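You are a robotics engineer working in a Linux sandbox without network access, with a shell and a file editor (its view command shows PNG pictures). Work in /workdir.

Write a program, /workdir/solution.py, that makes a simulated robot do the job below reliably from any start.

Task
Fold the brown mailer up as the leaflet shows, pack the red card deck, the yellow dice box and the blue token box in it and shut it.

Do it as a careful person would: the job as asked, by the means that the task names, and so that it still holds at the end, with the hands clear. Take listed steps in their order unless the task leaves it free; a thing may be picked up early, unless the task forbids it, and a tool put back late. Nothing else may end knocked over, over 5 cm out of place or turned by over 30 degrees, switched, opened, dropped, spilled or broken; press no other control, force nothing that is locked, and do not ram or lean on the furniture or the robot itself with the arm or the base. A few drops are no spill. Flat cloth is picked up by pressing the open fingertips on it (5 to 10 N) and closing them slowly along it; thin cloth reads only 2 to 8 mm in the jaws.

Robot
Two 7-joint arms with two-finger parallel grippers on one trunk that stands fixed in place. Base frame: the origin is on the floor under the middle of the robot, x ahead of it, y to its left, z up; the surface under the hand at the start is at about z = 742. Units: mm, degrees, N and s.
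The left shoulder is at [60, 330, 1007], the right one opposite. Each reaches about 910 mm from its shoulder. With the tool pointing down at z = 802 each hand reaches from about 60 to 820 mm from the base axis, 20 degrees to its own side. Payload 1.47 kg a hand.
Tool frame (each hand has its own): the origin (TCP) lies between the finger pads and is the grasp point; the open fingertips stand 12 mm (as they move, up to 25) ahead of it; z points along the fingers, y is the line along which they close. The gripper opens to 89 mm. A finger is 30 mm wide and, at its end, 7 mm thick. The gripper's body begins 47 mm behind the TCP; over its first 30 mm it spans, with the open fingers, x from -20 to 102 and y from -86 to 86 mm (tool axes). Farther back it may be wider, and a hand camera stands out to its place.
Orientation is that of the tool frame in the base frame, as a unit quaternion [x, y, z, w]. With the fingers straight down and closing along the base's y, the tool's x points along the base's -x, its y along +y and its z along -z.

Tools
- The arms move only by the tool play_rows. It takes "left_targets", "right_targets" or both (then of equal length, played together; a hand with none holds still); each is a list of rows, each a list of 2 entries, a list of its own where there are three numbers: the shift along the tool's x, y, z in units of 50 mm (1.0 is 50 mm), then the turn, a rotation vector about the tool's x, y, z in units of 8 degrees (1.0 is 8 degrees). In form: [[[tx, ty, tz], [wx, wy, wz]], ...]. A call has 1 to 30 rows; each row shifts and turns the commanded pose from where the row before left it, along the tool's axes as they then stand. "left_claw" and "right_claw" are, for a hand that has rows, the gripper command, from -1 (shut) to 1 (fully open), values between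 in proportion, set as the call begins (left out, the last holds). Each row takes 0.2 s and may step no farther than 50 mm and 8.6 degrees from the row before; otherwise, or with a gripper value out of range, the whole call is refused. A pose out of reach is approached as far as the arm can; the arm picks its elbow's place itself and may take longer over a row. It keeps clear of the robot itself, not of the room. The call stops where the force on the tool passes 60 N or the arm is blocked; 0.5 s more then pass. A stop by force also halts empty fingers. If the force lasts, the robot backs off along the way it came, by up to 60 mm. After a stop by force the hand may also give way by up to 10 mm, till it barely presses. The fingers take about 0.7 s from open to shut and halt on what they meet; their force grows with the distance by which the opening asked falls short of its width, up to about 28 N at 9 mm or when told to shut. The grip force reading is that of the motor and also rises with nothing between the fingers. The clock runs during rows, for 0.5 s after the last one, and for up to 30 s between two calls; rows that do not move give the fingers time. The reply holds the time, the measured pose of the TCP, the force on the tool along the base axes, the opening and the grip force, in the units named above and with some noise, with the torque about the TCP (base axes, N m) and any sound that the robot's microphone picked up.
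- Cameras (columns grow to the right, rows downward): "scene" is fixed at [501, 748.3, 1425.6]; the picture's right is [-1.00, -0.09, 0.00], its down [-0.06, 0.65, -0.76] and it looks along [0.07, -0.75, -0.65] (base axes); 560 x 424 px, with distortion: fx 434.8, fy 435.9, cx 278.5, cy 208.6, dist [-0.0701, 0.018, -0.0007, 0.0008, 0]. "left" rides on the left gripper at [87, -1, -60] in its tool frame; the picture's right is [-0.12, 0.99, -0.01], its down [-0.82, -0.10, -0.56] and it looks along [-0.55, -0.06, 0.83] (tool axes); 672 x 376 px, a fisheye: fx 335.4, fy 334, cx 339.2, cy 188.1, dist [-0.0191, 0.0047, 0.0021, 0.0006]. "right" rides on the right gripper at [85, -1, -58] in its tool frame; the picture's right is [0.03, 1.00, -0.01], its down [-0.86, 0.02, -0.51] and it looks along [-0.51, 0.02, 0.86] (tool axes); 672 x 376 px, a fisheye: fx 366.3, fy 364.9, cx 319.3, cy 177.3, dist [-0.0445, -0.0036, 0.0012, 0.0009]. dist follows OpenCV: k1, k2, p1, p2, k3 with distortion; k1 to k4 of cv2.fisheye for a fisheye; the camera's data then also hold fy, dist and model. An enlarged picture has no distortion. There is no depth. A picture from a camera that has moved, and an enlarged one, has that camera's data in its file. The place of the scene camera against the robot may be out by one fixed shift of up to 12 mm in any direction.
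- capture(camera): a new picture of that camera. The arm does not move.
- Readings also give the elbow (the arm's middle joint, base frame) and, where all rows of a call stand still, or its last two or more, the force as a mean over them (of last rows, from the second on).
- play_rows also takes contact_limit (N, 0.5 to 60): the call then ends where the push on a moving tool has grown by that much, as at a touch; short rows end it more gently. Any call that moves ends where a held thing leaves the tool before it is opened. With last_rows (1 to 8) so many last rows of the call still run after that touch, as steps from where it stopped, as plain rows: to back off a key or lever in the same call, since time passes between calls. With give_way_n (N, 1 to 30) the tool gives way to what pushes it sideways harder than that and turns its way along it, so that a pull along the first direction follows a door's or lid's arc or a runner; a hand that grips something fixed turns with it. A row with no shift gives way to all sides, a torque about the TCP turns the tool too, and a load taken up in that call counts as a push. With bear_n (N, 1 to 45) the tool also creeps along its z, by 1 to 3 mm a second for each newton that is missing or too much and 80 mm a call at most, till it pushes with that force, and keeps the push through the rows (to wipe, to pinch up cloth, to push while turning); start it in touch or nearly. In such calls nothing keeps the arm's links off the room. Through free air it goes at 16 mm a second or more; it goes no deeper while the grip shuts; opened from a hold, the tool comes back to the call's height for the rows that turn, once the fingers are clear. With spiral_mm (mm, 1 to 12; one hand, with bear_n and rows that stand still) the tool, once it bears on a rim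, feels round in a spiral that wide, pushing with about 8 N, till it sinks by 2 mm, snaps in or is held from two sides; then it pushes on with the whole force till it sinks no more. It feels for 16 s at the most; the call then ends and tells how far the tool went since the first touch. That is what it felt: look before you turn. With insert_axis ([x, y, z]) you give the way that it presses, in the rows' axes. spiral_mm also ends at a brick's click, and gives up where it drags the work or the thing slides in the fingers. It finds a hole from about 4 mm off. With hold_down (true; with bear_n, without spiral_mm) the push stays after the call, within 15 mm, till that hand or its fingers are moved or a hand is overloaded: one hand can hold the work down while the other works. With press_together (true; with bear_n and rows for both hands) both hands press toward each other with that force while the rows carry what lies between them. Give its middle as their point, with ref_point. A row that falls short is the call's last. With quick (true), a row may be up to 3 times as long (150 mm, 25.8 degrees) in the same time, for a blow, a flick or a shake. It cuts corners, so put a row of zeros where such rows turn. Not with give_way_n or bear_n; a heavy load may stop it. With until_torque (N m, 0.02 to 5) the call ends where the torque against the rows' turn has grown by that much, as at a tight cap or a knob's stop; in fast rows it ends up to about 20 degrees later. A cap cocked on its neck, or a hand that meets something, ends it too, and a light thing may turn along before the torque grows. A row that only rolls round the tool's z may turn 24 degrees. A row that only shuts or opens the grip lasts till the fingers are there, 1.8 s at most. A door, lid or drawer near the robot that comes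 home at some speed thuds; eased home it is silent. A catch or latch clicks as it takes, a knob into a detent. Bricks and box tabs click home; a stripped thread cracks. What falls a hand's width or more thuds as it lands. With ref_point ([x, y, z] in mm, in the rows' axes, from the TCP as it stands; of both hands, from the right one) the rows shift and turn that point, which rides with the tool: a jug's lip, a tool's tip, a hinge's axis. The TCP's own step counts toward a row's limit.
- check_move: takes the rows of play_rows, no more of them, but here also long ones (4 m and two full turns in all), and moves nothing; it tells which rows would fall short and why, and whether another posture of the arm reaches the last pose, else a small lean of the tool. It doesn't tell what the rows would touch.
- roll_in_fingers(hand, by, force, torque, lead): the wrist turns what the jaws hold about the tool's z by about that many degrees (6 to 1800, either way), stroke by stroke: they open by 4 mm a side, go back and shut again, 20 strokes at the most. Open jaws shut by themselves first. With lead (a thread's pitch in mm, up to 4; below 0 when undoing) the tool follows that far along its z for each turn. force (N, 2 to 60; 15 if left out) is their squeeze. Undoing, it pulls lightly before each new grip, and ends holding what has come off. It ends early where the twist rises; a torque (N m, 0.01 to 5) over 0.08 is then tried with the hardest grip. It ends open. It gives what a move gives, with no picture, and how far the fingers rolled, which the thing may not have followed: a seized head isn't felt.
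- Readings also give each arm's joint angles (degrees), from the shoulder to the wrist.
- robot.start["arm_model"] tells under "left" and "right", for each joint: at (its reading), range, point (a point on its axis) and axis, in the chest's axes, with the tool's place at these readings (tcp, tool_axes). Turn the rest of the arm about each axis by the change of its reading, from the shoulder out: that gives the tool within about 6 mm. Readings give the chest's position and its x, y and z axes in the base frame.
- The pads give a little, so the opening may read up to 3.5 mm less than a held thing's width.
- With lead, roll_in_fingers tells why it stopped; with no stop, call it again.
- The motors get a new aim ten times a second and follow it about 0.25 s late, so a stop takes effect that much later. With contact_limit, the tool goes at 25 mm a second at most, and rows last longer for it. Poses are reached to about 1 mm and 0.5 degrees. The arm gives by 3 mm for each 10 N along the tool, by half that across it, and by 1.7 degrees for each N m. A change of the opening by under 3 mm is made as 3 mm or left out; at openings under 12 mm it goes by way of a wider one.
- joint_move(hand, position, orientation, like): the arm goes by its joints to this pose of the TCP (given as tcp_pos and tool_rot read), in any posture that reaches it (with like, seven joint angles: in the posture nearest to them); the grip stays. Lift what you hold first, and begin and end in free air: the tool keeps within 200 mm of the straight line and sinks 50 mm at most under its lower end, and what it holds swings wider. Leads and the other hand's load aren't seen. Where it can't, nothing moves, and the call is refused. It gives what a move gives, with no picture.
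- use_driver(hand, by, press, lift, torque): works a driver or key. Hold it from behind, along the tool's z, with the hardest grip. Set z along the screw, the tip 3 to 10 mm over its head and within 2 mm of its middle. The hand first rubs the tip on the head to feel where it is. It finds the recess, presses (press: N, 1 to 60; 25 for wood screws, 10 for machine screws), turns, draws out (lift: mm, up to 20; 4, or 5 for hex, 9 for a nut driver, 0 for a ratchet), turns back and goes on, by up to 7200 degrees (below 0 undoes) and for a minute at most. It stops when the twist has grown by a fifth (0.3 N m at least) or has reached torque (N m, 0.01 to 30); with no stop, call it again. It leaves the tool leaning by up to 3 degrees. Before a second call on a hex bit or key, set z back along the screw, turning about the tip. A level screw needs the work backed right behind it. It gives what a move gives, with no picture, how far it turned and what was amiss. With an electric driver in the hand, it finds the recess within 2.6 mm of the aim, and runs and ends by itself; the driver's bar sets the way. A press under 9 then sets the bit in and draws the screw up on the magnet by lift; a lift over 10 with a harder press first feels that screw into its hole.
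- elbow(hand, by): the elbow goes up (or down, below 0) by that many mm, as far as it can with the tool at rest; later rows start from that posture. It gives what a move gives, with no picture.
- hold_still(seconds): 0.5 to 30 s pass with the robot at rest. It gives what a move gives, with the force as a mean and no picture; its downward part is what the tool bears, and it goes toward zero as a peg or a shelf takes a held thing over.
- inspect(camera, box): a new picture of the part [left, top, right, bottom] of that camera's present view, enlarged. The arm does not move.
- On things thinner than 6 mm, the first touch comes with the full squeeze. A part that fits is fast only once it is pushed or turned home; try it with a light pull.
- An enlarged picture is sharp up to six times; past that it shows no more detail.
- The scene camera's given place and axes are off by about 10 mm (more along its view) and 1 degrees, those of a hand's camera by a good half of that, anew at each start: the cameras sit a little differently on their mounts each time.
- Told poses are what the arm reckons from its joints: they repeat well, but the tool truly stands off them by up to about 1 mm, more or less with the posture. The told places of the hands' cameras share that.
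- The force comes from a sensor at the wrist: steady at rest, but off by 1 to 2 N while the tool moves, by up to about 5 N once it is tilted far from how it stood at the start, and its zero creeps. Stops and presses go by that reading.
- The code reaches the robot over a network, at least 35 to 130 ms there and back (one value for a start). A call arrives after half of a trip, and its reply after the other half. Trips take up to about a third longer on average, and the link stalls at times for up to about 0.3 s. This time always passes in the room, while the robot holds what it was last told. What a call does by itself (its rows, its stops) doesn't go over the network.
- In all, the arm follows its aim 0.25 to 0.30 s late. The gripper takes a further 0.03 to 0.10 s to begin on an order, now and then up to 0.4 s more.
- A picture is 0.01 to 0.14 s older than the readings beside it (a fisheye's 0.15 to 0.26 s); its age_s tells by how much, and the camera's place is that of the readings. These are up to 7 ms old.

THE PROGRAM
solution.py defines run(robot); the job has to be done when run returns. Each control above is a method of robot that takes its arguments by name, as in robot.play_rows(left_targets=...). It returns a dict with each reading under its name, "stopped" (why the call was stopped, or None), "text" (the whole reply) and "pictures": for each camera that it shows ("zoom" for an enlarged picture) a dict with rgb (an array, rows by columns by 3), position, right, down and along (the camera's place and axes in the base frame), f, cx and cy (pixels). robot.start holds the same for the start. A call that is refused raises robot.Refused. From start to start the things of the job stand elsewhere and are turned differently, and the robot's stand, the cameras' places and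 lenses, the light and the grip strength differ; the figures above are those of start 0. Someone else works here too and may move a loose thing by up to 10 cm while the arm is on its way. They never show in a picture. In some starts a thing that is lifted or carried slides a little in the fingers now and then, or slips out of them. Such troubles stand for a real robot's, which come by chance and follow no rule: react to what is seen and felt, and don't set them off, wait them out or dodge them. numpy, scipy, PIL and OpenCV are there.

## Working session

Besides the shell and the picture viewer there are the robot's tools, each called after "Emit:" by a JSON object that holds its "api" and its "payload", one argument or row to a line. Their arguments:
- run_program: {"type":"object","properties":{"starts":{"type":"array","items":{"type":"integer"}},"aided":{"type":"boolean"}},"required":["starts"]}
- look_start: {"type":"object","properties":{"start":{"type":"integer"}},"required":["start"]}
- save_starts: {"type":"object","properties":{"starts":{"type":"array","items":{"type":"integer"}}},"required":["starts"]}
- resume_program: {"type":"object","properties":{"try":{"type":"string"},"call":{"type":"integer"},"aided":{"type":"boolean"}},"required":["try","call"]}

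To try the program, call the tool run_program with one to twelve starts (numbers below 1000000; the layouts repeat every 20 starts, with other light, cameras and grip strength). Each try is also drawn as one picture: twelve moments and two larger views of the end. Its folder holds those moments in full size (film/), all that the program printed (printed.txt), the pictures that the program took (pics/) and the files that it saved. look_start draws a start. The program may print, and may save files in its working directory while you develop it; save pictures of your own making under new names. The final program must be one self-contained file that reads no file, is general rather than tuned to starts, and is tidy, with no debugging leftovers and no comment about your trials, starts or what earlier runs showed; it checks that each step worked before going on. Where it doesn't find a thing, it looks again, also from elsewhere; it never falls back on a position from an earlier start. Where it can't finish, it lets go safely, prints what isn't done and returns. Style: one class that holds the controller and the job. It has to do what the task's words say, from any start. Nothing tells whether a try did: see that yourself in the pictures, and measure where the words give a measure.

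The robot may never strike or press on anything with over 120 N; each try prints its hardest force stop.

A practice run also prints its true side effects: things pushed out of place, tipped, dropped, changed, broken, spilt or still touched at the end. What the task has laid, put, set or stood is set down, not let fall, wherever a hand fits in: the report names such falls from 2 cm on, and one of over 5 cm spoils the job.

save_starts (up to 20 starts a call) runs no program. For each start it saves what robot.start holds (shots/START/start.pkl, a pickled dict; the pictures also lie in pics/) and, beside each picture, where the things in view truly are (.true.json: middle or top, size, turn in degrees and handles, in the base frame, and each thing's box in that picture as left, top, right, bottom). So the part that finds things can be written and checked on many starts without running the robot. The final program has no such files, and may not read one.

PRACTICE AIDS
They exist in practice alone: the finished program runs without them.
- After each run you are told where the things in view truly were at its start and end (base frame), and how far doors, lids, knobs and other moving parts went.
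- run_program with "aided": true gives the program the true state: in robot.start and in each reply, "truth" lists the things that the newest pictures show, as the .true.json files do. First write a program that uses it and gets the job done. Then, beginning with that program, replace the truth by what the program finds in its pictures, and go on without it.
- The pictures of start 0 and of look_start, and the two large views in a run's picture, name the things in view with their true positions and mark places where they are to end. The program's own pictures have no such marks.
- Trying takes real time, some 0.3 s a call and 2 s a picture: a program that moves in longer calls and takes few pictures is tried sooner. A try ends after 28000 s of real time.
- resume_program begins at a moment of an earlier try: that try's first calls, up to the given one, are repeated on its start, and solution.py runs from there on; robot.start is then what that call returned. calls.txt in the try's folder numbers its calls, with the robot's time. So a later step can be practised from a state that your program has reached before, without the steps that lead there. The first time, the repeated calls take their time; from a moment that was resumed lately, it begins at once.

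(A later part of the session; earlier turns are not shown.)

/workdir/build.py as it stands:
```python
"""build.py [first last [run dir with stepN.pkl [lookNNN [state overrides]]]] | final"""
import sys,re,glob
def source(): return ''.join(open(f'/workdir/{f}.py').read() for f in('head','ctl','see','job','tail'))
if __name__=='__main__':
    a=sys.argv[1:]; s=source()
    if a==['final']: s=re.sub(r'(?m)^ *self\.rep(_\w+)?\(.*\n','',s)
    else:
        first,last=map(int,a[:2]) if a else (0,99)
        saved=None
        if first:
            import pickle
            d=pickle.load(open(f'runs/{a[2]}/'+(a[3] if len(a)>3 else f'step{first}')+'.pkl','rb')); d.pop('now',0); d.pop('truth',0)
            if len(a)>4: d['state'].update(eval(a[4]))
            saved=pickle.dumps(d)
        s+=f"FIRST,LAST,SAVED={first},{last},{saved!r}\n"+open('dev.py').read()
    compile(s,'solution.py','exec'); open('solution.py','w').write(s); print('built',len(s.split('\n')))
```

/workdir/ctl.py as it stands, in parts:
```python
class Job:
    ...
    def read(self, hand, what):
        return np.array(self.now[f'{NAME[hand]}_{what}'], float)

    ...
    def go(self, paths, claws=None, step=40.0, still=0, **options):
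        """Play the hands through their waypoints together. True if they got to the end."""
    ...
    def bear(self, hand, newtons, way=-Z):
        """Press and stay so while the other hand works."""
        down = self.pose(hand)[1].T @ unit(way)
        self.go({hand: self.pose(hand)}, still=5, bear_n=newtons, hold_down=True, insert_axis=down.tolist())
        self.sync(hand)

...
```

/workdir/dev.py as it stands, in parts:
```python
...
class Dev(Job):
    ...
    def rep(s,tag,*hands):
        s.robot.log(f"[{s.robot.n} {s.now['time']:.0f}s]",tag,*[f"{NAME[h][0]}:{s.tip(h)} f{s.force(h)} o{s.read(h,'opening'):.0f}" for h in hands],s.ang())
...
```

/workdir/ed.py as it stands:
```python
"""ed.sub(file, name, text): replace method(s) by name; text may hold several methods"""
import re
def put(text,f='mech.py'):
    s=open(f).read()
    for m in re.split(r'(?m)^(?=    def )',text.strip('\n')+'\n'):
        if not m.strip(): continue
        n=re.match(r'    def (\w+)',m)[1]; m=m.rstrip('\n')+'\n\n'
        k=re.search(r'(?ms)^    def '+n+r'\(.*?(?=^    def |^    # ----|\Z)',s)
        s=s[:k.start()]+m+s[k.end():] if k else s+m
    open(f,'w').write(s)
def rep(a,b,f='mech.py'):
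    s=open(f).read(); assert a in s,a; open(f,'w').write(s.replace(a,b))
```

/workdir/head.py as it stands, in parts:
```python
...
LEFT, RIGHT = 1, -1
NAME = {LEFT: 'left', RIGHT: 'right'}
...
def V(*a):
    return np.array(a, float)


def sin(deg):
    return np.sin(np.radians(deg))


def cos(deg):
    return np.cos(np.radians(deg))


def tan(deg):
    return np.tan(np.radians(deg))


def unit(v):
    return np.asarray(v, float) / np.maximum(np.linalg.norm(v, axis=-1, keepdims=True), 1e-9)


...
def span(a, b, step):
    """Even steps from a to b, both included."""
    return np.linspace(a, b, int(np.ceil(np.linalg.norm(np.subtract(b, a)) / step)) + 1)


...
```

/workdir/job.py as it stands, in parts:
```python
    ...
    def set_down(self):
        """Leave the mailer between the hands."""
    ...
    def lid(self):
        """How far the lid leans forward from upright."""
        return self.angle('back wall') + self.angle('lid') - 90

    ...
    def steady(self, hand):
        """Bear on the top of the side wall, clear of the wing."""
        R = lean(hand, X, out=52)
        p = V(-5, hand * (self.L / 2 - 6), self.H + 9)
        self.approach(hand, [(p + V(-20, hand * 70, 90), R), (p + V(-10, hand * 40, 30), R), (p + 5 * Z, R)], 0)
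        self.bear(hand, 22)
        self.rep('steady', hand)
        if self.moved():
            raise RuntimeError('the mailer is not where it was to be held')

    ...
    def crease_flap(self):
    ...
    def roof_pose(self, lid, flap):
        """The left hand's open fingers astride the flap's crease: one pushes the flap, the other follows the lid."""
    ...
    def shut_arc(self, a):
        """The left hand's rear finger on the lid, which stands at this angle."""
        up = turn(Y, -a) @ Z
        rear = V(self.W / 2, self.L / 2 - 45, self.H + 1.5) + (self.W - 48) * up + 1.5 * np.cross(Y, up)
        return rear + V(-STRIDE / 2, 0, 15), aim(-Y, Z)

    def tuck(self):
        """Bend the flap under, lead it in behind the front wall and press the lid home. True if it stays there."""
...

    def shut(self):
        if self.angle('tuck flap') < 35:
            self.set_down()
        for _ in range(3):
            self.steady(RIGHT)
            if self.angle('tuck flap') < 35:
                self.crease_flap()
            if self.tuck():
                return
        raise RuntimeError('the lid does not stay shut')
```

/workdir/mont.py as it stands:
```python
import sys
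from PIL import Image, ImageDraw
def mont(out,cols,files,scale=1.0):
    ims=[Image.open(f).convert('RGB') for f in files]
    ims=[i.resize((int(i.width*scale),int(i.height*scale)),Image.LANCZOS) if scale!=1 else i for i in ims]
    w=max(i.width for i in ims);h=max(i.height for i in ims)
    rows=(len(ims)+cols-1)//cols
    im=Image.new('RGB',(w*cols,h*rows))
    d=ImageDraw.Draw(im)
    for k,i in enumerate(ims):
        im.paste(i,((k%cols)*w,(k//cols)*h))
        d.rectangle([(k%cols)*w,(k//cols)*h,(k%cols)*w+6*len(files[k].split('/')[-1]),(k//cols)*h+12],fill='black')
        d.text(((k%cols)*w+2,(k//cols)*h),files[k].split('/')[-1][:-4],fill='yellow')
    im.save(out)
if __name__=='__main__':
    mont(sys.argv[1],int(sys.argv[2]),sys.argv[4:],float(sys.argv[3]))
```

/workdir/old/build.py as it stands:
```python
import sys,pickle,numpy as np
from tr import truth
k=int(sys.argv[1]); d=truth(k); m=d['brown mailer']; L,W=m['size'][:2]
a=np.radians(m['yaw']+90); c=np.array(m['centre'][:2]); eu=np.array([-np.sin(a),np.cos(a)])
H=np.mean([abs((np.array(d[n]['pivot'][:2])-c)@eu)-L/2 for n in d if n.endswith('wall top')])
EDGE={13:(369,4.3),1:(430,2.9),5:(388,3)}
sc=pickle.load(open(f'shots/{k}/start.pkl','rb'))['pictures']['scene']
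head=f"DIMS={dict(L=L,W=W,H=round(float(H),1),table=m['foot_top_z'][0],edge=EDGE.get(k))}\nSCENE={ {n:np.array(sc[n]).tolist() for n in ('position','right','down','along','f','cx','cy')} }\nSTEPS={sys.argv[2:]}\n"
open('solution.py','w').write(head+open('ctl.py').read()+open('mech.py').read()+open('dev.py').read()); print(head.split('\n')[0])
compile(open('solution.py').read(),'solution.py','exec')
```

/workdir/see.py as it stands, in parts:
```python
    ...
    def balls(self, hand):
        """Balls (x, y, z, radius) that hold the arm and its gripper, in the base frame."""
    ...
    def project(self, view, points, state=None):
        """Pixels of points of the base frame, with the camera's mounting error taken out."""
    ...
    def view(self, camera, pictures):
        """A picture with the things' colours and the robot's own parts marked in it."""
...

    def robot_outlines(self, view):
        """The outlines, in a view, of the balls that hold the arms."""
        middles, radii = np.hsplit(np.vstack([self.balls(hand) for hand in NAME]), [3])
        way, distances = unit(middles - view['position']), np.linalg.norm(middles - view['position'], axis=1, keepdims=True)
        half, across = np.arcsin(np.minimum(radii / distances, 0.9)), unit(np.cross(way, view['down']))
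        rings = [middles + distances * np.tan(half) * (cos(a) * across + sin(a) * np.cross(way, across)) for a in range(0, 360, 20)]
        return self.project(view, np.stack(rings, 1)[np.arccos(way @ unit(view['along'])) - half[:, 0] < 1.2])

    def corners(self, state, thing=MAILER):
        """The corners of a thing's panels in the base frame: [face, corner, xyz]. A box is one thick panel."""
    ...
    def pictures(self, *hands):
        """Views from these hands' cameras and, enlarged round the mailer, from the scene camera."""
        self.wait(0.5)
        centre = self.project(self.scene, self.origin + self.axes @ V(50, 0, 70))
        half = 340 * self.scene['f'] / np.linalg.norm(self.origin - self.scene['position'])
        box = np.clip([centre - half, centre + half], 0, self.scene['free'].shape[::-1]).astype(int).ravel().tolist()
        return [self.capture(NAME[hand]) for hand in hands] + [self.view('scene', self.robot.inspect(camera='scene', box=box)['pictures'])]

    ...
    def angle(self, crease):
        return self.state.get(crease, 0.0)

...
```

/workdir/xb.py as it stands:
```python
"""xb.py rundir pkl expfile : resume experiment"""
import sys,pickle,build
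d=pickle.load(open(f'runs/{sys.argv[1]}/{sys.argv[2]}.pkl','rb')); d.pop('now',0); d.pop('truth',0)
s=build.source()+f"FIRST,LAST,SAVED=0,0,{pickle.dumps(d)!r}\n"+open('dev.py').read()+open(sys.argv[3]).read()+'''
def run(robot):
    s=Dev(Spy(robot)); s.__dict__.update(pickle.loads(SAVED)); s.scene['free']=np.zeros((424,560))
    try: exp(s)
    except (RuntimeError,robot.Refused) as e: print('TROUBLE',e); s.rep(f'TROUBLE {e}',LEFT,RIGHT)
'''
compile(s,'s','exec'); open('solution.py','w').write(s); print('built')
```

View /workdir/m.png

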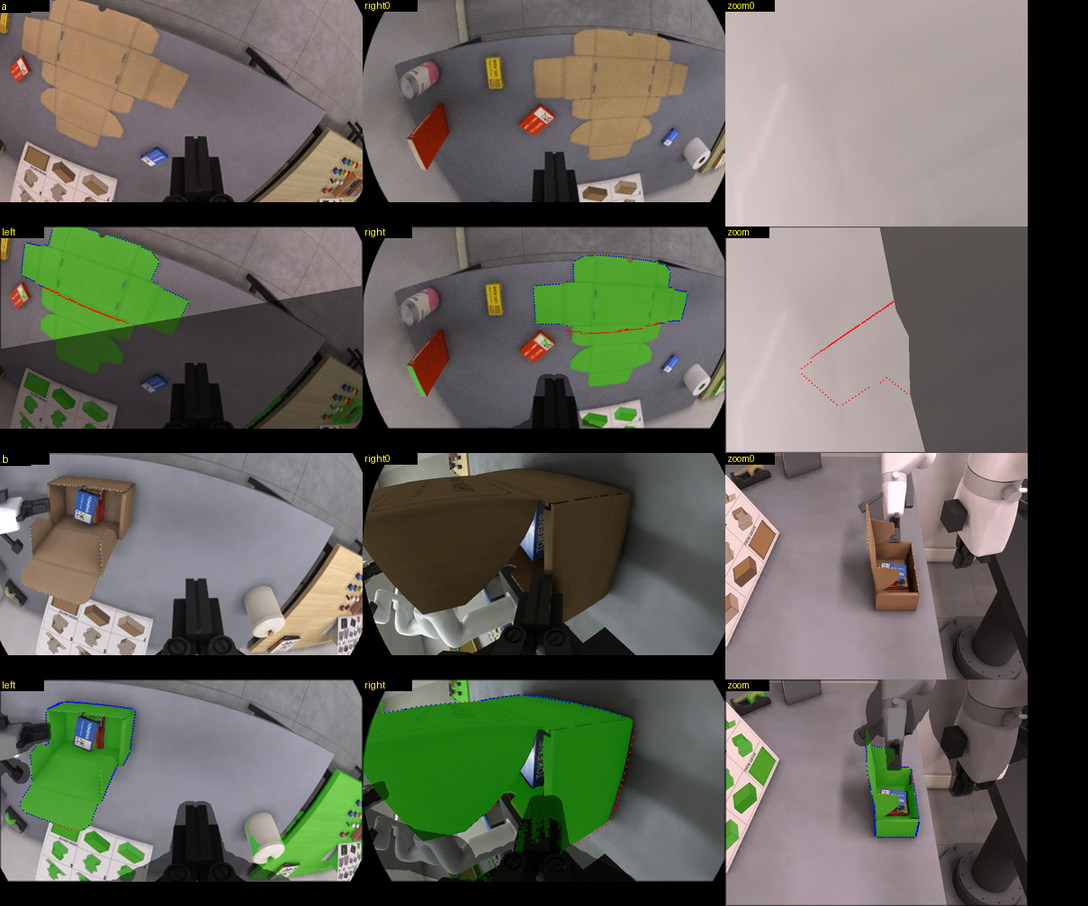

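```bash
cd /workdir && python3 - <<'E'
from ed import *
put('''    def robot_outlines(self, view):
        """The outlines, in a view, of the balls that hold the arms, without the camera's own housing."""
        middles, radii = np.hsplit(np.vstack([self.balls(hand) for hand in NAME]), [3])
        way, distances = unit(middles - view['position']), np.linalg.norm(middles - view['position'], axis=1, keepdims=True)
        half, across = np.arcsin(np.minimum(radii / distances, 0.9)), unit(np.cross(way, view['down']))
        rings = [middles + distances * np.tan(half) * (cos(a) * across + sin(a) * np.cross(way, across)) for a in range(0, 360, 20)]
        in_sight = (np.arccos(way @ unit(view['along'])) - half[:, 0] < 1.2) & (distances[:, 0] > 45)
        return self.project(view, np.stack(rings, 1)[in_sight])
''','see.py')
E
python3 ov.py 066_start43 41 | tail -3; ls runs/066_start32/pics | sed -n '/^5[0-9][0-9]/p' | tr '\n' ' ' | cut -c1-600; sed -n 462,472p runs/066_start32/calls.txt; grep dims runs/06[146]_*/log.txt | sed 's/runs\///; s/\/log.txt:dims//; s/  */ /g' | awk '{printf "%s %s %s %s %s| ", $1,$2,$3,$4,$5}'
```

```text
left 219 0.51 [63.4 65.3 67.1] [33.2 34.7 36.1]
right 204 0.61 [64.7 66.7 68.3] [36.2 38.3 40.2]
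zoom 174 0.0 [-5.4 42.5 89. ] [0.4 0.9 1.3]
503_left.json 503_left.png 504_right.json 504_right.png 505_zoom.json 505_zoom.png 528_left.json 528_left.png 529_right.json 529_right.png 530_zoom.json 530_zoom.png 535_left.json 535_left.png 536_right.json 536_right.png 537_zoom.json 537_zoom.png 551_left.json 551_left.png 552_right.json 552_right.png 553_zoom.json 553_zoom.png 558_left.json 558_left.png 559_right.json 559_right.png 560_zoom.json 560_zoom.png 574_left.json 574_left.png 575_right.json 575_right.png 576_zoom.json 576_zoom.png 578_left.json 578_left.png 579_right.json 579_right.png 580_zoom.json 580_zoom.png 585_left.json 585_l
462 695.1 s play_rows
463 699.7 s hold_still
464 702.4 s play_rows
465 703.4 s play_rows
466 705.5 s play_rows
467 707.9 s joint_move
468 710.0 s play_rows
469 716.6 s play_rows
470 719.1 s play_rows
471 720.9 s play_rows
472 725.5 s hold_still
061_start14 [195.9 108.5 72.8 734.9]| 061_start16 [197.4 117.8 74.9 735.1]| 061_start19 [189.8 124.3 72.6 731.7]| 061_start20 [200. 121.3 72.7 741.5]| 061_start21 [195.5 109. 73.4 730.5]| 061_start23 [187.2 112.2 69.3 741.2]| 061_start24 [182.4 123.1 68.7 742.| 061_start25 [215.7 121.9 65.1 746.9]| 061_start26 [197.4 124.2 68.4 745.3]| 061_start27 [187.2 125. 64.5 739.9]| 064_start22 [209.7 116.9 66.1 735.| 064_start28 [202.1 124.9 76. 731.| 064_start29 [194.3 112.7 74.7 731.7]| 064_start30 [209.5 108.3 67.9 748.8]| 064_start31 [189. 108. 71.5 736.| 064_start32 [200.8 110.3 68.5 746.5]| 064_start35 [182.6 118. 65.1 741.9]| 064_start37 [209.1 111. 74.2 730.7]| 064_start38 [204.1 110.9 71.2 738.7]| 064_start39 [189.7 124.2 72.4 732.| 066_start29 [194.2 112.8 74.8 731.7]| 066_start32 [200.5 110.2 68.4 746.4]| 066_start33 [216.1 115.1 66.7 733.5]| 066_start34 [196. 108.5 72.9 735.1]| 066_start36 [198.3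 118.8 75.5 735.| 066_start40 [199.5 121.1 72.6 741.6]| 066_start41 [195.3 109.3 73.6 730.7]| 066_start43 [188.9 113.1 69.7 741.5]| 066_start44 [181.5 122.5 68.4 742.5]| 066_start45 [216.6 122.3 65.4 747.1]| 066_start46 [197.1 123.8 68.2 745.3]| 066_start47 [187.4 125.5 64.7 739.9]| 
```

```bash
cd /workdir && for d in runs/06[146]_*; do echo "$(basename $d | cut -c10-) $(grep dims $d/log.txt | sed 's/  */ /g' | cut -d']' -f1 | cut -c6-) $(grep -m1 '] creased' $d/log.txt | sed 's/.* L=/L=/; s/ R[A-Z]*=[0-9-]*//g;s/  */ /g') | $(grep -m1 '] out' $d/log.txt | sed 's/.*TF=/TF=/;s/  */ /g') | $(grep -m1 '] 87' $d/log.txt | sed 's/.* L=/L=/; s/ R[A-Z]*=[0-9-]*//g;s/  */ /g')"; done
```

```text
14 [195.9 108.5 72.8 734.9 L=41 TF=79 M=[1.8 0.4 1.1] -0 t0 | TF=45 M=[0.8 0.4 1.1] -0 t0 | L=85 TF=94 M=[-2.2 2.4 1.1] 2 t0
16 [197.4 117.8 74.9 735.1 L=41 TF=79 M=[ 2.1 -0.9 1.9] -0 t0 | TF=45 M=[ 1.1 -0.9 0.9] -0 t0 | L=85 TF=94 M=[1.1 0.1 0.9] -0 t0
19 [189.8 124.3 72.6 731.7 L=40 TF=81 M=[ 1.8 -0.6 1.3] -0 t0 | TF=46 M=[ 1.8 -0.6 1.3] -0 t0 | L=86 TF=94 M=[ 1.8 -0.6 1.3] -0 t0
20 [200. 121.3 72.7 741.5 L=40 TF=80 M=[ 2.4 -0.7 1.5] -1 t0 | TF=45 M=[1.4 0.3 1.5] -0 t0 | L=85 TF=94 M=[-0.6 1.3 1.5] 2 t0
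21 [195.5 109. 73.4 730.5 L=41 TF=79 M=[3.5 0.6 1.5] -1 t0 | TF=45 M=[2.5 0.6 1.5] -0 t0 | L=85 TF=95 M=[-2.5 1.6 1.5] 3 t0
23 [187.2 112.2 69.3 741.2 L=44 TF=77 M=[ 2.3 -0.1 1.8] -1 t0 | TF=44 M=[ 1.3 -0.1 1.8] -1 t0 | L=85 TF=94 M=[0.3 0.9 1.8] 0 t0
24 [182.4 123.1 68.7 742.  L=40 TF=82 M=[1. 0.1 1. ] -0 t0 | TF=46 M=[1. 0.1 1. ] -0 t0 | L=86 TF=94 M=[1. 0.1 1. ] -0 t0
25 [215.7 121.9 65.1 746.9 L=41 TF=80 M=[ 0.6 -0.1 1.1] -0 t0 | TF=45 M=[0.6 0.9 1.1] -0 t0 | L=86 TF=94 M=[-0.4 0.9 1.1] 1 t0
26 [197.4 124.2 68.4 745.3 L=40 TF=80 M=[ 1.5 -0.5 1.7] 0 t0 | TF=45 M=[ 1.5 -0.5 1.7] 0 t0 | L=86 TF=94 M=[ 1.5 -0.5 1.7] 0 t0
27 [187.2 125. 64.5 739.9 L=40 TF=81 M=[ 0.4 -0.3 1.1] -0 t0 | TF=46 M=[ 0.4 -0.3 1.1] -0 t0 | L=85 TF=94 M=[ 1.4 -0.3 1.1] -0 t0
22 [209.7 116.9 66.1 735.  L=37 TF=83 M=[ 1. -0.2 0. ] -0 t0 | TF=47 M=[ 1. -0.2 0. ] 1 t0 | L=84 TF=95 M=[3. 0.8 0. ] -0 t0
28 [202.1 124.9 76. 731.  L=40 TF=80 M=[ 2.3 -0.9 2. ] -1 t0 | TF=45 M=[ 2.3 -0.9 2. ] -1 t0 | L=86 TF=93 M=[ 1.3 -0.9 2. ] 0 t0
29 [194.3 112.7 74.7 731.7  |  | 
30 [209.5 108.3 67.9 748.8 L=41 TF=79 M=[ 1.6 -0.1 1.2] -0 t0 | [486 725s] out l:[ -4.1 118.3 173.8] f[ 0. 3.1 -2.2] o20 LLW=94 LWT=86 L=21 RLW=94 M=[ 1.6 -0.1 1.2] -0 t0 | L=84 TF=95 M=[ 0.6 -0.1 1.2] 1 t0
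31 [189. 108. 71.5 736.  L=42 TF=78 M=[ 3.4 -0.1 2. ] -1 t0 | TF=44 M=[ 3.4 -0.1 2. ] 0 t0 | L=86 TF=93 M=[ 2.4 -0.1 2. ] 0 t0
32 [200.8 110.3 68.5 746.5  |  | 
33   |  | 
35 [182.6 118. 65.1 741.9 L=39 TF=81 M=[1.4 0.2 1.1] 0 t0 | TF=46 M=[1.4 0.2 1.1] 0 t0 | L=85 TF=95 M=[1.4 0.2 1.1] 0 t0
37 [209.1 111. 74.2 730.7 L=41 TF=79 M=[4.2 1.2 2.3] -1 t0 | TF=45 M=[2.2 2.2 1.3] 0 t0 | L=83 TF=96 M=[1.2 2.2 1.3] 1 t0
38 [204.1 110.9 71.2 738.7 [488 704s] creased l:[-31. 71.2 142.1] f[-3. -0.6 -1.4] o3 r:[ -2.9 -94.8 76.3] f[-0.2 1.4 21.1] o0 LIW=94 LWT=85 TF=79 M=[ 3.8 -0.4 1.3] -0 t0 | TF=45 M=[1.8 0.6 1.3] 1 t0 | [495 722s] 87 l:[-34.7 58.1 91.4] f[-0.5 2.4 0.7] o56 r:[ -3.2 -93.4 76.1] f[-0.7 2.2 22.3] o0 LIW=94 LWT=85 M=[-1.2 1.6 1.3] 2 t0
39 [189.7 124.2 72.4 732.  L=41 TF=79 M=[ 1.2 -0.8 1. ] 0 t0 | TF=45 M=[ 1.2 -0.8 1. ] 0 t0 | L=85 TF=94 M=[ 1.2 -0.8 1. ] 0 t0
29 [194.2 112.8 74.8 731.7 L=40 TF=80 M=[ 2.7 -1. 1.3] 0 t0 | TF=46 M=[ 1.7 -1. 1.3] 0 t0 | L=85 M=[0.7 0. 1.3] 1 t0
32 [200.5 110.2 68.4 746.4 L=41 TF=79 M=[ 3.4 -0.9 1.6] -1 t0 | TF=45 M=[2.4 0.1 1.6] -0 t0 | L=86 TF=50 M=[7.4 0.1 1.6] -2 t0
33 [216.1 115.1 66.7 733.5 L=40 TF=79 M=[ 1.4 -0.2 1.5] -0 t0 | TF=45 M=[ 1.4 -1.2 1.5] -0 t0 | L=86 TF=94 M=[ 0.4 -0.1 1.5] 1 t0
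34 [196. 108.5 72.9 735.1 L=42 TF=79 M=[2.3 0.3 0.9] -1 t0 | TF=45 M=[1.3 0.3 0.9] -0 t0 | L=84 TF=95 M=[-3.7 2.3 0.9] 2 t0
36 [198.3 118.8 75.5 735.  L=40 TF=80 M=[2. 0.9 2. ] 0 t0 | TF=46 M=[2. 0.9 1. ] 0 t0 | L=85 TF=94 M=[2. 0.9 1. ] 0 t0
40 [199.5 121.1 72.6 741.6 L=40 TF=80 M=[1.8 0.1 1.4] -1 t0 | TF=45 M=[1.8 0.1 1.4] -1 t0 | L=85 TF=94 M=[-1.2 1.1 1.4] 0 t0
41 [195.3 109.3 73.6 730.7  |  | 
43 [188.9 113.1 69.7 741.5  |  | 
44 [181.5 122.5 68.4 742.5 L=41 TF=80 M=[0.3 0.2 0.5] -0 t0 | TF=46 M=[0.3 1.2 0.5] -0 t0 | L=85 TF=94 M=[-0.7 1.2 0.5] 1 t0
45 [216.6 122.3 65.4 747.1 L=39 TF=82 M=[0.4 0.7 0.9] -1 t0 | TF=46 M=[0.4 0.7 0.9] -1 t0 | L=85 TF=94 M=[0.4 0.7 0.9] 0 t0
46 [197.1 123.8 68.2 745.3 L=39 TF=81 M=[-0.5 -0.5 1.7] -0 t0 | TF=46 M=[-0.5 -0.5 1.7] -0 t0 | L=84 TF=95 M=[ 0.5 -0.5 1.7] -0 t0
47 [187.4 125.5 64.7 739.9 L=39 TF=82 M=[ 0.6 -0.7 1.1] -0 t0 | TF=46 M=[ 0.6 -0.7 1.1] -0 t0 | L=86 TF=93 M=[2.6 0.3 1.1] -1 t0
```

```bash
cd /workdir && cat > x1.py <<'E'
def exp(s):
    self=s
    s.state.update({'lid':22,'tuck flap':47})
    apex = 2 * np.degrees(np.arcsin((self.H - 6) / 2 / (self.W - 4.5)))
    entry = V(90 - apex, 90 + apex / 2)
    start = V(self.lid(), self.angle('tuck flap') + 5)
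    led = [entry + by for by in ((-20, -4), (-14, 5), (-8, 12), (-3, 12), (2, 11), (8, 7)) if entry[0] + by[0] > start[0]]
    for i,a in enumerate([*span(start, led[0], 10), *led[1:]]):
        s.go({LEFT:s.roof_pose(*a)},step=6,still=2)
        if i>=5: s.pictures(LEFT)
        s.rep(str(a),LEFT)
    print(re.sub(r' [LR](WT|IW)=\d+','',open('log.txt').read()).replace('  ',' '))
E
python3 xb.py 066_start32 look458 x1.py
```

```text
built
```

Emit:
{"api": "resume_program", "payload": {
  "try": "066_start32",
  "call": 468,
  "aided": true
}}

```text
start 32: the program ran to its end; ended at 739 s after 34 calls; force stops 0; side effects: order flap is still touched; order right side is still touched; order right roll is still touched; picture: runs/078_start32/film.png
truly, at the start (base frame, mm): brown mailer middle [555.0, -46.0, 748.0], turned -107.0 degrees; red card deck middle [728.0, -399.0, 754.0], turned -27.0 degrees; brown mailer inside top [558.0, -47.0, 749.0], turned -107.0 degrees; yellow dice box middle [525.0, 363.0, 754.0], turned -9.0 degrees; blue token box middle [638.0, -293.0, 754.0], turned -155.0 degrees; brown mailer left front ear middle [505.0, 96.0, 748.0], turned to -0.0 degrees (shut 90.0, open 0.0); brown mailer right inner wall middle [494.0, -246.0, 748.0], turned to 0.0 degrees (shut 90.0, open 0.0); brown mailer front wall middle [469.0, -20.0, 748.0], turned to 0.0 degrees (shut 90.0, open 0.0); brown mailer right wall top middle [505.0, -211.0, 748.0], turned to 0.0 degrees (shut 90.0, open 0.0); brown mailer right front ear middle [435.0, -137.0, 748.0], turned to -0.0 degrees (shut 90.0, open 0.0); brown mailer right outer wall middle [516.0, -175.0, 748.0], turned to -0.0 degrees (shut 90.0, open 0.0); brown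 mailer left outer wall middle [594.0, 83.0, 748.0], turned to -0.0 degrees (shut 90.0, open 0.0); brown mailer left wall top middle [604.0, 119.0, 748.0], turned to 0.0 degrees (shut 90.0, open 0.0); brown mailer right back ear middle [604.0, -188.0, 748.0], turned to 0.0 degrees (shut 90.0, open 0.0); brown mailer left inner wall middle [615.0, 154.0, 748.0], turned to 0.0 degrees (shut 90.0, open 0.0); brown mailer left back ear middle [674.0, 45.0, 748.0], turned to 0.0 degrees (shut 90.0, open 0.0)
truly, at the end (base frame, mm): brown mailer middle [501.0, -46.0, 748.0], turned -94.0 degrees; red card deck middle [507.0, -48.0, 757.0], turned -4.0 degrees; yellow dice box middle [508.0, -47.0, 772.0], turned 176.0 degrees; brown mailer right wall top middle [495.0, -143.0, 816.0], turned to 84.7 degrees (shut 90.0, open 0.0); brown mailer right lid wing middle [492.0, -133.0, 811.0], turned to 94.7 degrees (shut 90.0, open 0.0); brown mailer left lid wing middle [503.0, 40.0, 811.0], turned to 96.8 degrees (shut 90.0, open 0.0); brown mailer left wall top middle [507.0, 51.0, 816.0], turned to 85.6 degrees (shut 90.0, open 0.0); brown mailer right outer wall middle [495.0, -146.0, 782.0], turned to 90.3 degrees (shut 90.0, open 0.0); brown mailer right inner wall middle [495.0, -139.0, 783.0], turned to 94.7 degrees (shut 90.0, open 0.0); brown mailer right back ear middle [525.0, -145.0, 781.0], turned to 89.9 degrees (shut 90.0, open 0.0); brown mailer left front ear middle [477.0, 52.0, 780.0], turned to 89.5 degrees (shut 90.0, open 0.0); brown mailer left inner wall middle [507.0, 47.0, 783.0], turned to 93.8 degrees (shut 90.0, open 0.0); brown mailer left outer wall middle [507.0, 54.0, 782.0], turned to 89.6 degrees (shut 90.0, open 0.0); brown mailer tuck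 flap middle [445.0, -43.0, 825.0], turned to 89.5 degrees (shut 90.0, open 0.0); brown mailer lid middle [506.0, -47.0, 835.0], turned to 70.0 degrees (shut 90.0, open 0.0); brown mailer front wall middle [446.0, -43.0, 782.0], turned to 90.2 degrees (shut 90.0, open 0.0)
truly, parts that move: brown mailer left front ear turns from 90 (shut) to 0 (open) degrees: -0 at the start, -78.9 to 157.1 on the way, 89.5 at the end; brown mailer right inner wall turns from 90 (shut) to 0 (open) degrees: 0 at the start, 0 to 110.2 on the way, 94.7 at the end; brown mailer front wall turns from 90 (shut) to 0 (open) degrees: 0 at the start, 0 to 161.8 on the way, 90.2 at the end; brown mailer right wall top turns from 90 (shut) to 0 (open) degrees: 0 at the start, -0.2 to 98.7 on the way, 84.7 at the end; brown mailer right front ear turns from 90 (shut) to 0 (open) degrees: -0 at the start, -78.9 to 154 on the way, 90 at the end; brown mailer right outer wall turns from 90 (shut) to 0 (open) degrees: -0 at the start, -0 to 90.4 on the way, 90.3 at the end; brown mailer left outer wall turns from 90 (shut) to 0 (open) degrees: -0 at the start, -0 to 90.4 on the way, 89.6 at the end; brown mailer left wall top turns from 90 (shut) to 0 (open) degrees: 0 at the start, 0 to 99 on the way, 85.6 at the end
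[1 712s] [22. 52.] l:[ 11.  55.8 177.5] f[-1. -0.2 0.8] o56 LLW=97 L=24 RLW=95 TF=46 M=[2.4 0.1 1.6] -0 t0
[2 714s] [24.3 60.5] l:[ 5.9 55.9 172.9] f[-1.4 -0.2 1.5] o56 LLW=97 L=28 RLW=95 TF=50 M=[2.4 0.1 1.6] -0 t0
[3 715s] [26.5 69.1] l:[ 1.3 56. 166.9] f[-2.2 -0.6 2.5] o56 LLW=97 L=31 RLW=95 TF=57 M=[2.4 0.1 1.6] -0 t0
[4 717s] [28.8 77.6] l:[ -1.9 55.7 160.9] f[-2.8 0.8 3.4] o56 LLW=97 L=33 RLW=95 TF=67 M=[2.4 0.1 1.6] -0 t0
[5 718s] [31.1 86.1] l:[ -4.2 55.6 154.7] f[-3.4 0.4 3.9] o56 LLW=97 L=36 RLW=95 TF=75 M=[3.4 0.1 1.6] -0 t0
[9 721s] [33.4 94.6] l:[ -4.5 56.2 147.7] f[-3.5 1.  3.9] o57 LLW=97 L=40 RLW=95 TF=79 M=[5.4 0.1 1.6] -1 t0
[13 724s] [ 35.6 103.2] l:[ -4.2 55.6 140.3] f[-3.7 1.3 3.9] o57 LLW=97 L=42 RLW=95 TF=88 M=[ 6.4 -0.9 1.6] -2 t0
[17 726s] [ 41.6 112.2] l:[ -5.2 56.3 129.3] f[-3.4 0.4 3.5] o56 LLW=97 L=48 RLW=95 TF=94 M=[ 8.4 -0.9 1.6] -3 t0
[21 729s] [ 47.6 119.2] l:[ -6.5 56.2 120.7] f[-4.5 2.2 5.6] o57 LLW=97 RLW=95 TF=98 M=[ 8.4 -0.9 1.6] -3 t0
  # 22 ['stopped in row 4 (left hand): the held thing left the tool; the commanded pose is now the measured o']
[26 733s] [ 52.6 119.2] l:[ -9.4 55.4 114. ] f[-4.3 2.  4. ] o57 LLW=97 RLW=95 M=[ 9.4 -0.9 1.6] -3 t0
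[30 736s] [ 57.6 118.2] l:[-13.5 55.3 107.9] f[-3.5 0.8 2.3] o57 LLW=97 RLW=95 M=[ 9.4 -0.9 1.6] -3 t0
[34 739s] [ 63.6 114.2] l:[-20.3 55.2 101.1] f[-3.4 -0.  1.6] o56 LLW=97 RLW=95 M=[10.4 -0.9 1.6] -4 t0
```

```bash
cd /workdir && sed -i "s/    self=s$/    self=s; s.trusted={'scene','left','right'}; s.bear(RIGHT,38); s.rep('b',RIGHT)/; s/if i>=5: s.pictures(LEFT)/if i>=7: s.pictures()/; s/s.rep(str(a),LEFT)/i>4 and s.rep(str(a),LEFT,RIGHT)/" x1.py && python3 xb.py 066_start32 look458 x1.py
```

```text
built
```

Emit:
{"api": "resume_program", "payload": {
  "try": "066_start32",
  "call": 468,
  "aided": true
}}

```text
start 32: the program ran to its end; ended at 736 s after 23 calls; force stops 0; side effects: order lid is still touched; order flap is still touched; order right side is still touched; order right roll is still touched; picture: runs/079_start32/film.png
truly, at the start (base frame, mm): brown mailer middle [555.0, -46.0, 748.0], turned -107.0 degrees; red card deck middle [728.0, -399.0, 754.0], turned -27.0 degrees; brown mailer inside top [558.0, -47.0, 749.0], turned -107.0 degrees; yellow dice box middle [525.0, 363.0, 754.0], turned -9.0 degrees; blue token box middle [638.0, -293.0, 754.0], turned -155.0 degrees; brown mailer left front ear middle [505.0, 96.0, 748.0], turned to -0.0 degrees (shut 90.0, open 0.0); brown mailer right inner wall middle [494.0, -246.0, 748.0], turned to 0.0 degrees (shut 90.0, open 0.0); brown mailer front wall middle [469.0, -20.0, 748.0], turned to 0.0 degrees (shut 90.0, open 0.0); brown mailer right wall top middle [505.0, -211.0, 748.0], turned to 0.0 degrees (shut 90.0, open 0.0); brown mailer right front ear middle [435.0, -137.0, 748.0], turned to -0.0 degrees (shut 90.0, open 0.0); brown mailer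 right outer wall middle [516.0, -175.0, 748.0], turned to -0.0 degrees (shut 90.0, open 0.0); brown mailer left outer wall middle [594.0, 83.0, 748.0], turned to -0.0 degrees (shut 90.0, open 0.0); brown mailer left wall top middle [604.0, 119.0, 748.0], turned to 0.0 degrees (shut 90.0, open 0.0); brown mailer right back ear middle [604.0, -188.0, 748.0], turned to 0.0 degrees (shut 90.0, open 0.0); brown mailer left inner wall middle [615.0, 154.0, 748.0], turned to 0.0 degrees (shut 90.0, open 0.0); brown mailer left back ear middle [674.0, 45.0, 748.0], turned to 0.0 degrees (shut 90.0, open 0.0)
truly, at the end (base frame, mm): brown mailer middle [494.0, -45.0, 748.0], turned -90.0 degrees; brown mailer right wall top middle [493.0, -142.0, 816.0], turned to 84.7 degrees (shut 90.0, open 0.0); brown mailer right lid wing middle [489.0, -132.0, 818.0], turned to 94.7 degrees (shut 90.0, open 0.0); brown mailer left lid wing middle [491.0, 41.0, 818.0], turned to 96.8 degrees (shut 90.0, open 0.0); brown mailer left wall top middle [495.0, 52.0, 816.0], turned to 85.6 degrees (shut 90.0, open 0.0); brown mailer right outer wall middle [493.0, -145.0, 782.0], turned to 90.3 degrees (shut 90.0, open 0.0); brown mailer right inner wall middle [493.0, -138.0, 783.0], turned to 94.7 degrees (shut 90.0, open 0.0); brown mailer right front ear middle [463.0, -142.0, 781.0], turned to 90.0 degrees (shut 90.0, open 0.0); brown mailer left outer wall middle [495.0, 55.0, 782.0], turned to 89.6 degrees (shut 90.0, open 0.0); brown mailer tuck flap middle [449.0, -45.0, 834.0], turned to 108.2 degrees (shut 90.0, open 0.0); brown mailer lid middle [501.0, -45.0, 840.0], turned to 62.9 degrees (shut 90.0, open 0.0); brown mailer front wall middle [439.0, -45.0, 782.0], turned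 to 90.0 degrees (shut 90.0, open 0.0); brown mailer back wall middle [549.0, -46.0, 782.0], turned to 90.5 degrees (shut 90.0, open 0.0)
truly, parts that move: brown mailer left front ear turns from 90 (shut) to 0 (open) degrees: -0 at the start, -0 to -0 on the way, -0 at the end; brown mailer right inner wall turns from 90 (shut) to 0 (open) degrees: 0 at the start, 0 to 94.7 on the way, 94.7 at the end; brown mailer front wall turns from 90 (shut) to 0 (open) degrees: 0 at the start, 0 to 90 on the way, 90 at the end; brown mailer right wall top turns from 90 (shut) to 0 (open) degrees: 0 at the start, 0 to 84.7 on the way, 84.7 at the end; brown mailer right front ear turns from 90 (shut) to 0 (open) degrees: -0 at the start, -0 to 90 on the way, 90 at the end; brown mailer right outer wall turns from 90 (shut) to 0 (open) degrees: -0 at the start, -0 to 90.3 on the way, 90.3 at the end; brown mailer left outer wall turns from 90 (shut) to 0 (open) degrees: -0 at the start, -0 to 89.6 on the way, 89.6 at the end; brown mailer left wall top turns from 90 (shut) to 0 (open) degrees: 0 at the start, 0 to 85.6 on the way, 85.6 at the end
[1 712s] b r:[ -4.1 -93.9 72.8] f[-5. -0.7 35.8] o0 LLW=97 L=22 RLW=95 TF=45 M=[2.4 0.1 1.6] -0 t0
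[7 722s] [33.4 94.6] l:[ -5.5 55.7 148.2] f[-3.7 -0.2 4. ] o56 r:[ -4. -93.9 72.8] f[-4.5 -0.5 38.4] o0 LLW=97 L=37 RLW=95 TF=85 M=[2.4 0.1 1.6] -0 t0
[8 723s] [ 35.6 103.2] l:[ -5.2 55.7 140.8] f[-3.9 -0.1 4. ] o56 r:[ -3.9 -93.9 72.8] f[-4.5 -0.4 38.4] o0 LLW=97 L=40 RLW=95 TF=95 M=[2.4 0.1 1.6] -0 t0
[11 726s] [ 41.6 112.2] l:[ -5.8 55.8 129.5] f[-4. -0.1 4.1] o56 r:[ -3.9 -93.9 72.7] f[-4.4 -0.4 38.3] o0 LLW=97 L=45 RLW=95 TF=106 M=[2.4 0.1 1.6] -0 t0
[14 728s] [ 47.6 119.2] l:[ -7.3 55.9 120.5] f[-4.4 0.1 3.9] o56 r:[ -3.7 -93.9 72.7] f[-4.3 -0.2 38.2] o0 LLW=97 L=51 RLW=95 TF=112 M=[3.4 0.1 1.6] -0 t0
[17 731s] [ 52.6 119.2] l:[-10.8 55.7 114.5] f[-4.1 0.1 3. ] o56 r:[ -3.6 -93.9 72.7] f[-4.2 -0.1 38.2] o0 LLW=97 L=56 RLW=95 TF=112 M=[3.4 0.1 1.6] -0 t0
[20 734s] [ 57.6 118.2] l:[-15.  55.5 109.1] f[-4.1 -0.6 2.8] o56 r:[ -3.6 -93.9 72.7] f[-4.1 -0.1 38.2] o0 LLW=97 L=60 RLW=95 TF=111 M=[3.4 0.1 1.6] -0 t0
[23 736s] [ 63.6 114.2] l:[-21.6 55.9 102.3] f[-2.8 -0.1 1.7] o56 r:[ -3.5 -93.9 72.7] f[-4.1 -0.2 38.3] o0 LLW=97 L=63 RLW=95 TF=108 M=[3.4 0.1 1.6] -0 t0
```

```bash
cd /workdir && python3 - <<'E'
from ed import *
rep("""        self.bear(hand, 22)
        self.rep('steady', hand)""","""        self.bear(hand, 38)
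        self.rep('steady', hand)""",'job.py')
rep("""        led = [entry + by for by in ((-20, -4), (-14, 5), (-8, 12), (-3, 12), (2, 11), (8, 7)) if entry[0] + by[0] > start[0]]
        path = [self.roof_pose(*angles) for angles in [*span(start, led[0], 10), *led[1:]]] if led else []
        path += [self.shut_arc(a) for a in span(max(start[0], entry[0] + 13), 87, 3)]
""","""        if start[0] > entry[0] and start[1] > 85:  # the flap is behind the wall already
            path = [self.shut_arc(a) for a in span(min(start[0], 80), 87, 3)]
        else:
            led = entry + V((-20, -4), (-14, 7), (-8, 15), (-3, 15), (2, 13), (8, 8))
            path = [self.roof_pose(*angles) for angles in [*span(start, led[0], 10), *led[1:]]]
            path += [self.shut_arc(a) for a in span(entry[0] + 13, 87, 3)]
""",'job.py')
put('''    def shut(self):
        if self.lid() < 15:
            self.set_down()
        for _ in range(3):
            self.steady(RIGHT)
            if self.lid() < 35 and self.angle('tuck flap') < 30:
                self.crease_flap()
            if self.tuck():
                return
        raise RuntimeError('the lid does not stay shut')
''','job.py')
s=open('dev.py').read()
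E
python3 build.py 13 13 066_start32 look482
```

```text
built 1612
```

Emit:
{"api": "resume_program", "payload": {
  "try": "066_start32",
  "call": 482,
  "aided": true
}}

```text
start 32: the program ran to its end; ended at 1264 s after 304 calls; force stops 0; side effects: none; picture: runs/080_start32/film.png
truly, at the start (base frame, mm): brown mailer middle [555.0, -46.0, 748.0], turned -107.0 degrees; red card deck middle [728.0, -399.0, 754.0], turned -27.0 degrees; brown mailer inside top [558.0, -47.0, 749.0], turned -107.0 degrees; yellow dice box middle [525.0, 363.0, 754.0], turned -9.0 degrees; blue token box middle [638.0, -293.0, 754.0], turned -155.0 degrees; brown mailer left front ear middle [505.0, 96.0, 748.0], turned to -0.0 degrees (shut 90.0, open 0.0); brown mailer right inner wall middle [494.0, -246.0, 748.0], turned to 0.0 degrees (shut 90.0, open 0.0); brown mailer front wall middle [469.0, -20.0, 748.0], turned to 0.0 degrees (shut 90.0, open 0.0); brown mailer right wall top middle [505.0, -211.0, 748.0], turned to 0.0 degrees (shut 90.0, open 0.0); brown mailer right front ear middle [435.0, -137.0, 748.0], turned to -0.0 degrees (shut 90.0, open 0.0); brown mailer right outer wall middle [516.0, -175.0, 748.0], turned to -0.0 degrees (shut 90.0, open 0.0); brown mailer left outer wall middle [594.0, 83.0, 748.0], turned to -0.0 degrees (shut 90.0, open 0.0); brown mailer left wall top middle [604.0, 119.0, 748.0], turned to 0.0 degrees (shut 90.0, open 0.0); brown mailer right back ear middle [604.0, -188.0, 748.0], turned to 0.0 degrees (shut 90.0, open 0.0); brown mailer left inner wall middle [615.0, 154.0, 748.0], turned to 0.0 degrees (shut 90.0, open 0.0); brown mailer left back ear middle [674.0, 45.0, 748.0], turned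 to 0.0 degrees (shut 90.0, open 0.0)
truly, at the end (base frame, mm): brown mailer middle [531.0, -116.0, 748.0], turned -120.0 degrees; red card deck middle [537.0, -119.0, 757.0], turned -30.0 degrees; brown mailer inside top [535.0, -118.0, 749.0], turned -120.0 degrees; yellow dice box middle [537.0, -119.0, 772.0], turned 150.0 degrees; blue token box middle [537.0, -121.0, 787.0], turned -30.0 degrees; brown mailer tuck flap middle [475.0, -83.0, 872.0], turned to 42.0 degrees (shut 90.0, open 0.0); brown mailer right lid wing middle [484.0, -189.0, 825.0], turned to 94.7 degrees (shut 90.0, open 0.0); brown mailer right wall top middle [483.0, -200.0, 816.0], turned to 88.6 degrees (shut 90.0, open 0.0); brown mailer lid middle [539.0, -121.0, 846.0], turned to 54.7 degrees (shut 90.0, open 0.0); brown mailer left lid wing middle [571.0, -39.0, 825.0], turned to 96.7 degrees (shut 90.0, open 0.0); brown mailer right outer wall middle [481.0, -203.0, 782.0], turned to 89.6 degrees (shut 90.0, open 0.0); brown mailer left wall top middle [580.0, -32.0, 816.0], turned to 85.6 degrees (shut 90.0, open 0.0); brown mailer left outer wall middle [582.0, -29.0, 782.0], turned to 89.6 degrees (shut 90.0, open 0.0); brown mailer left inner wall middle [578.0, -35.0, 783.0], turned to 93.8 degrees (shut 90.0, open 0.0); brown mailer front wall middle [484.0, -89.0, 782.0], turned to 90.7 degrees (shut 90.0, open 0.0); brown mailer back wall middle [578.0, -143.0, 782.0], turned to 91.1 degrees (shut 90.0, open 0.0)
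truly, parts that move: brown mailer left front ear turns from 90 (shut) to 0 (open) degrees: -0 at the start, -0 to -0 on the way, -0 at the end; brown mailer right inner wall turns from 90 (shut) to 0 (open) degrees: 0 at the start, 0 to 94.7 on the way, 90.8 at the end; brown mailer front wall turns from 90 (shut) to 0 (open) degrees: 0 at the start, 0 to 91.1 on the way, 90.7 at the end; brown mailer right wall top turns from 90 (shut) to 0 (open) degrees: 0 at the start, 0 to 88.6 on the way, 88.6 at the end; brown mailer right front ear turns from 90 (shut) to 0 (open) degrees: -0 at the start, -0 to -0 on the way, -0 at the end; brown mailer right outer wall turns from 90 (shut) to 0 (open) degrees: -0 at the start, -0 to 90.4 on the way, 89.6 at the end; brown mailer left outer wall turns from 90 (shut) to 0 (open) degrees: -0 at the start, -0 to 89.6 on the way, 89.6 at the end; brown mailer left wall top turns from 90 (shut) to 0 (open) degrees: 0 at the start, 0 to 85.6 on the way, 85.6 at the end
TROUBLE 13 shutting the lid the lid does not stay shut
cpu 16
```

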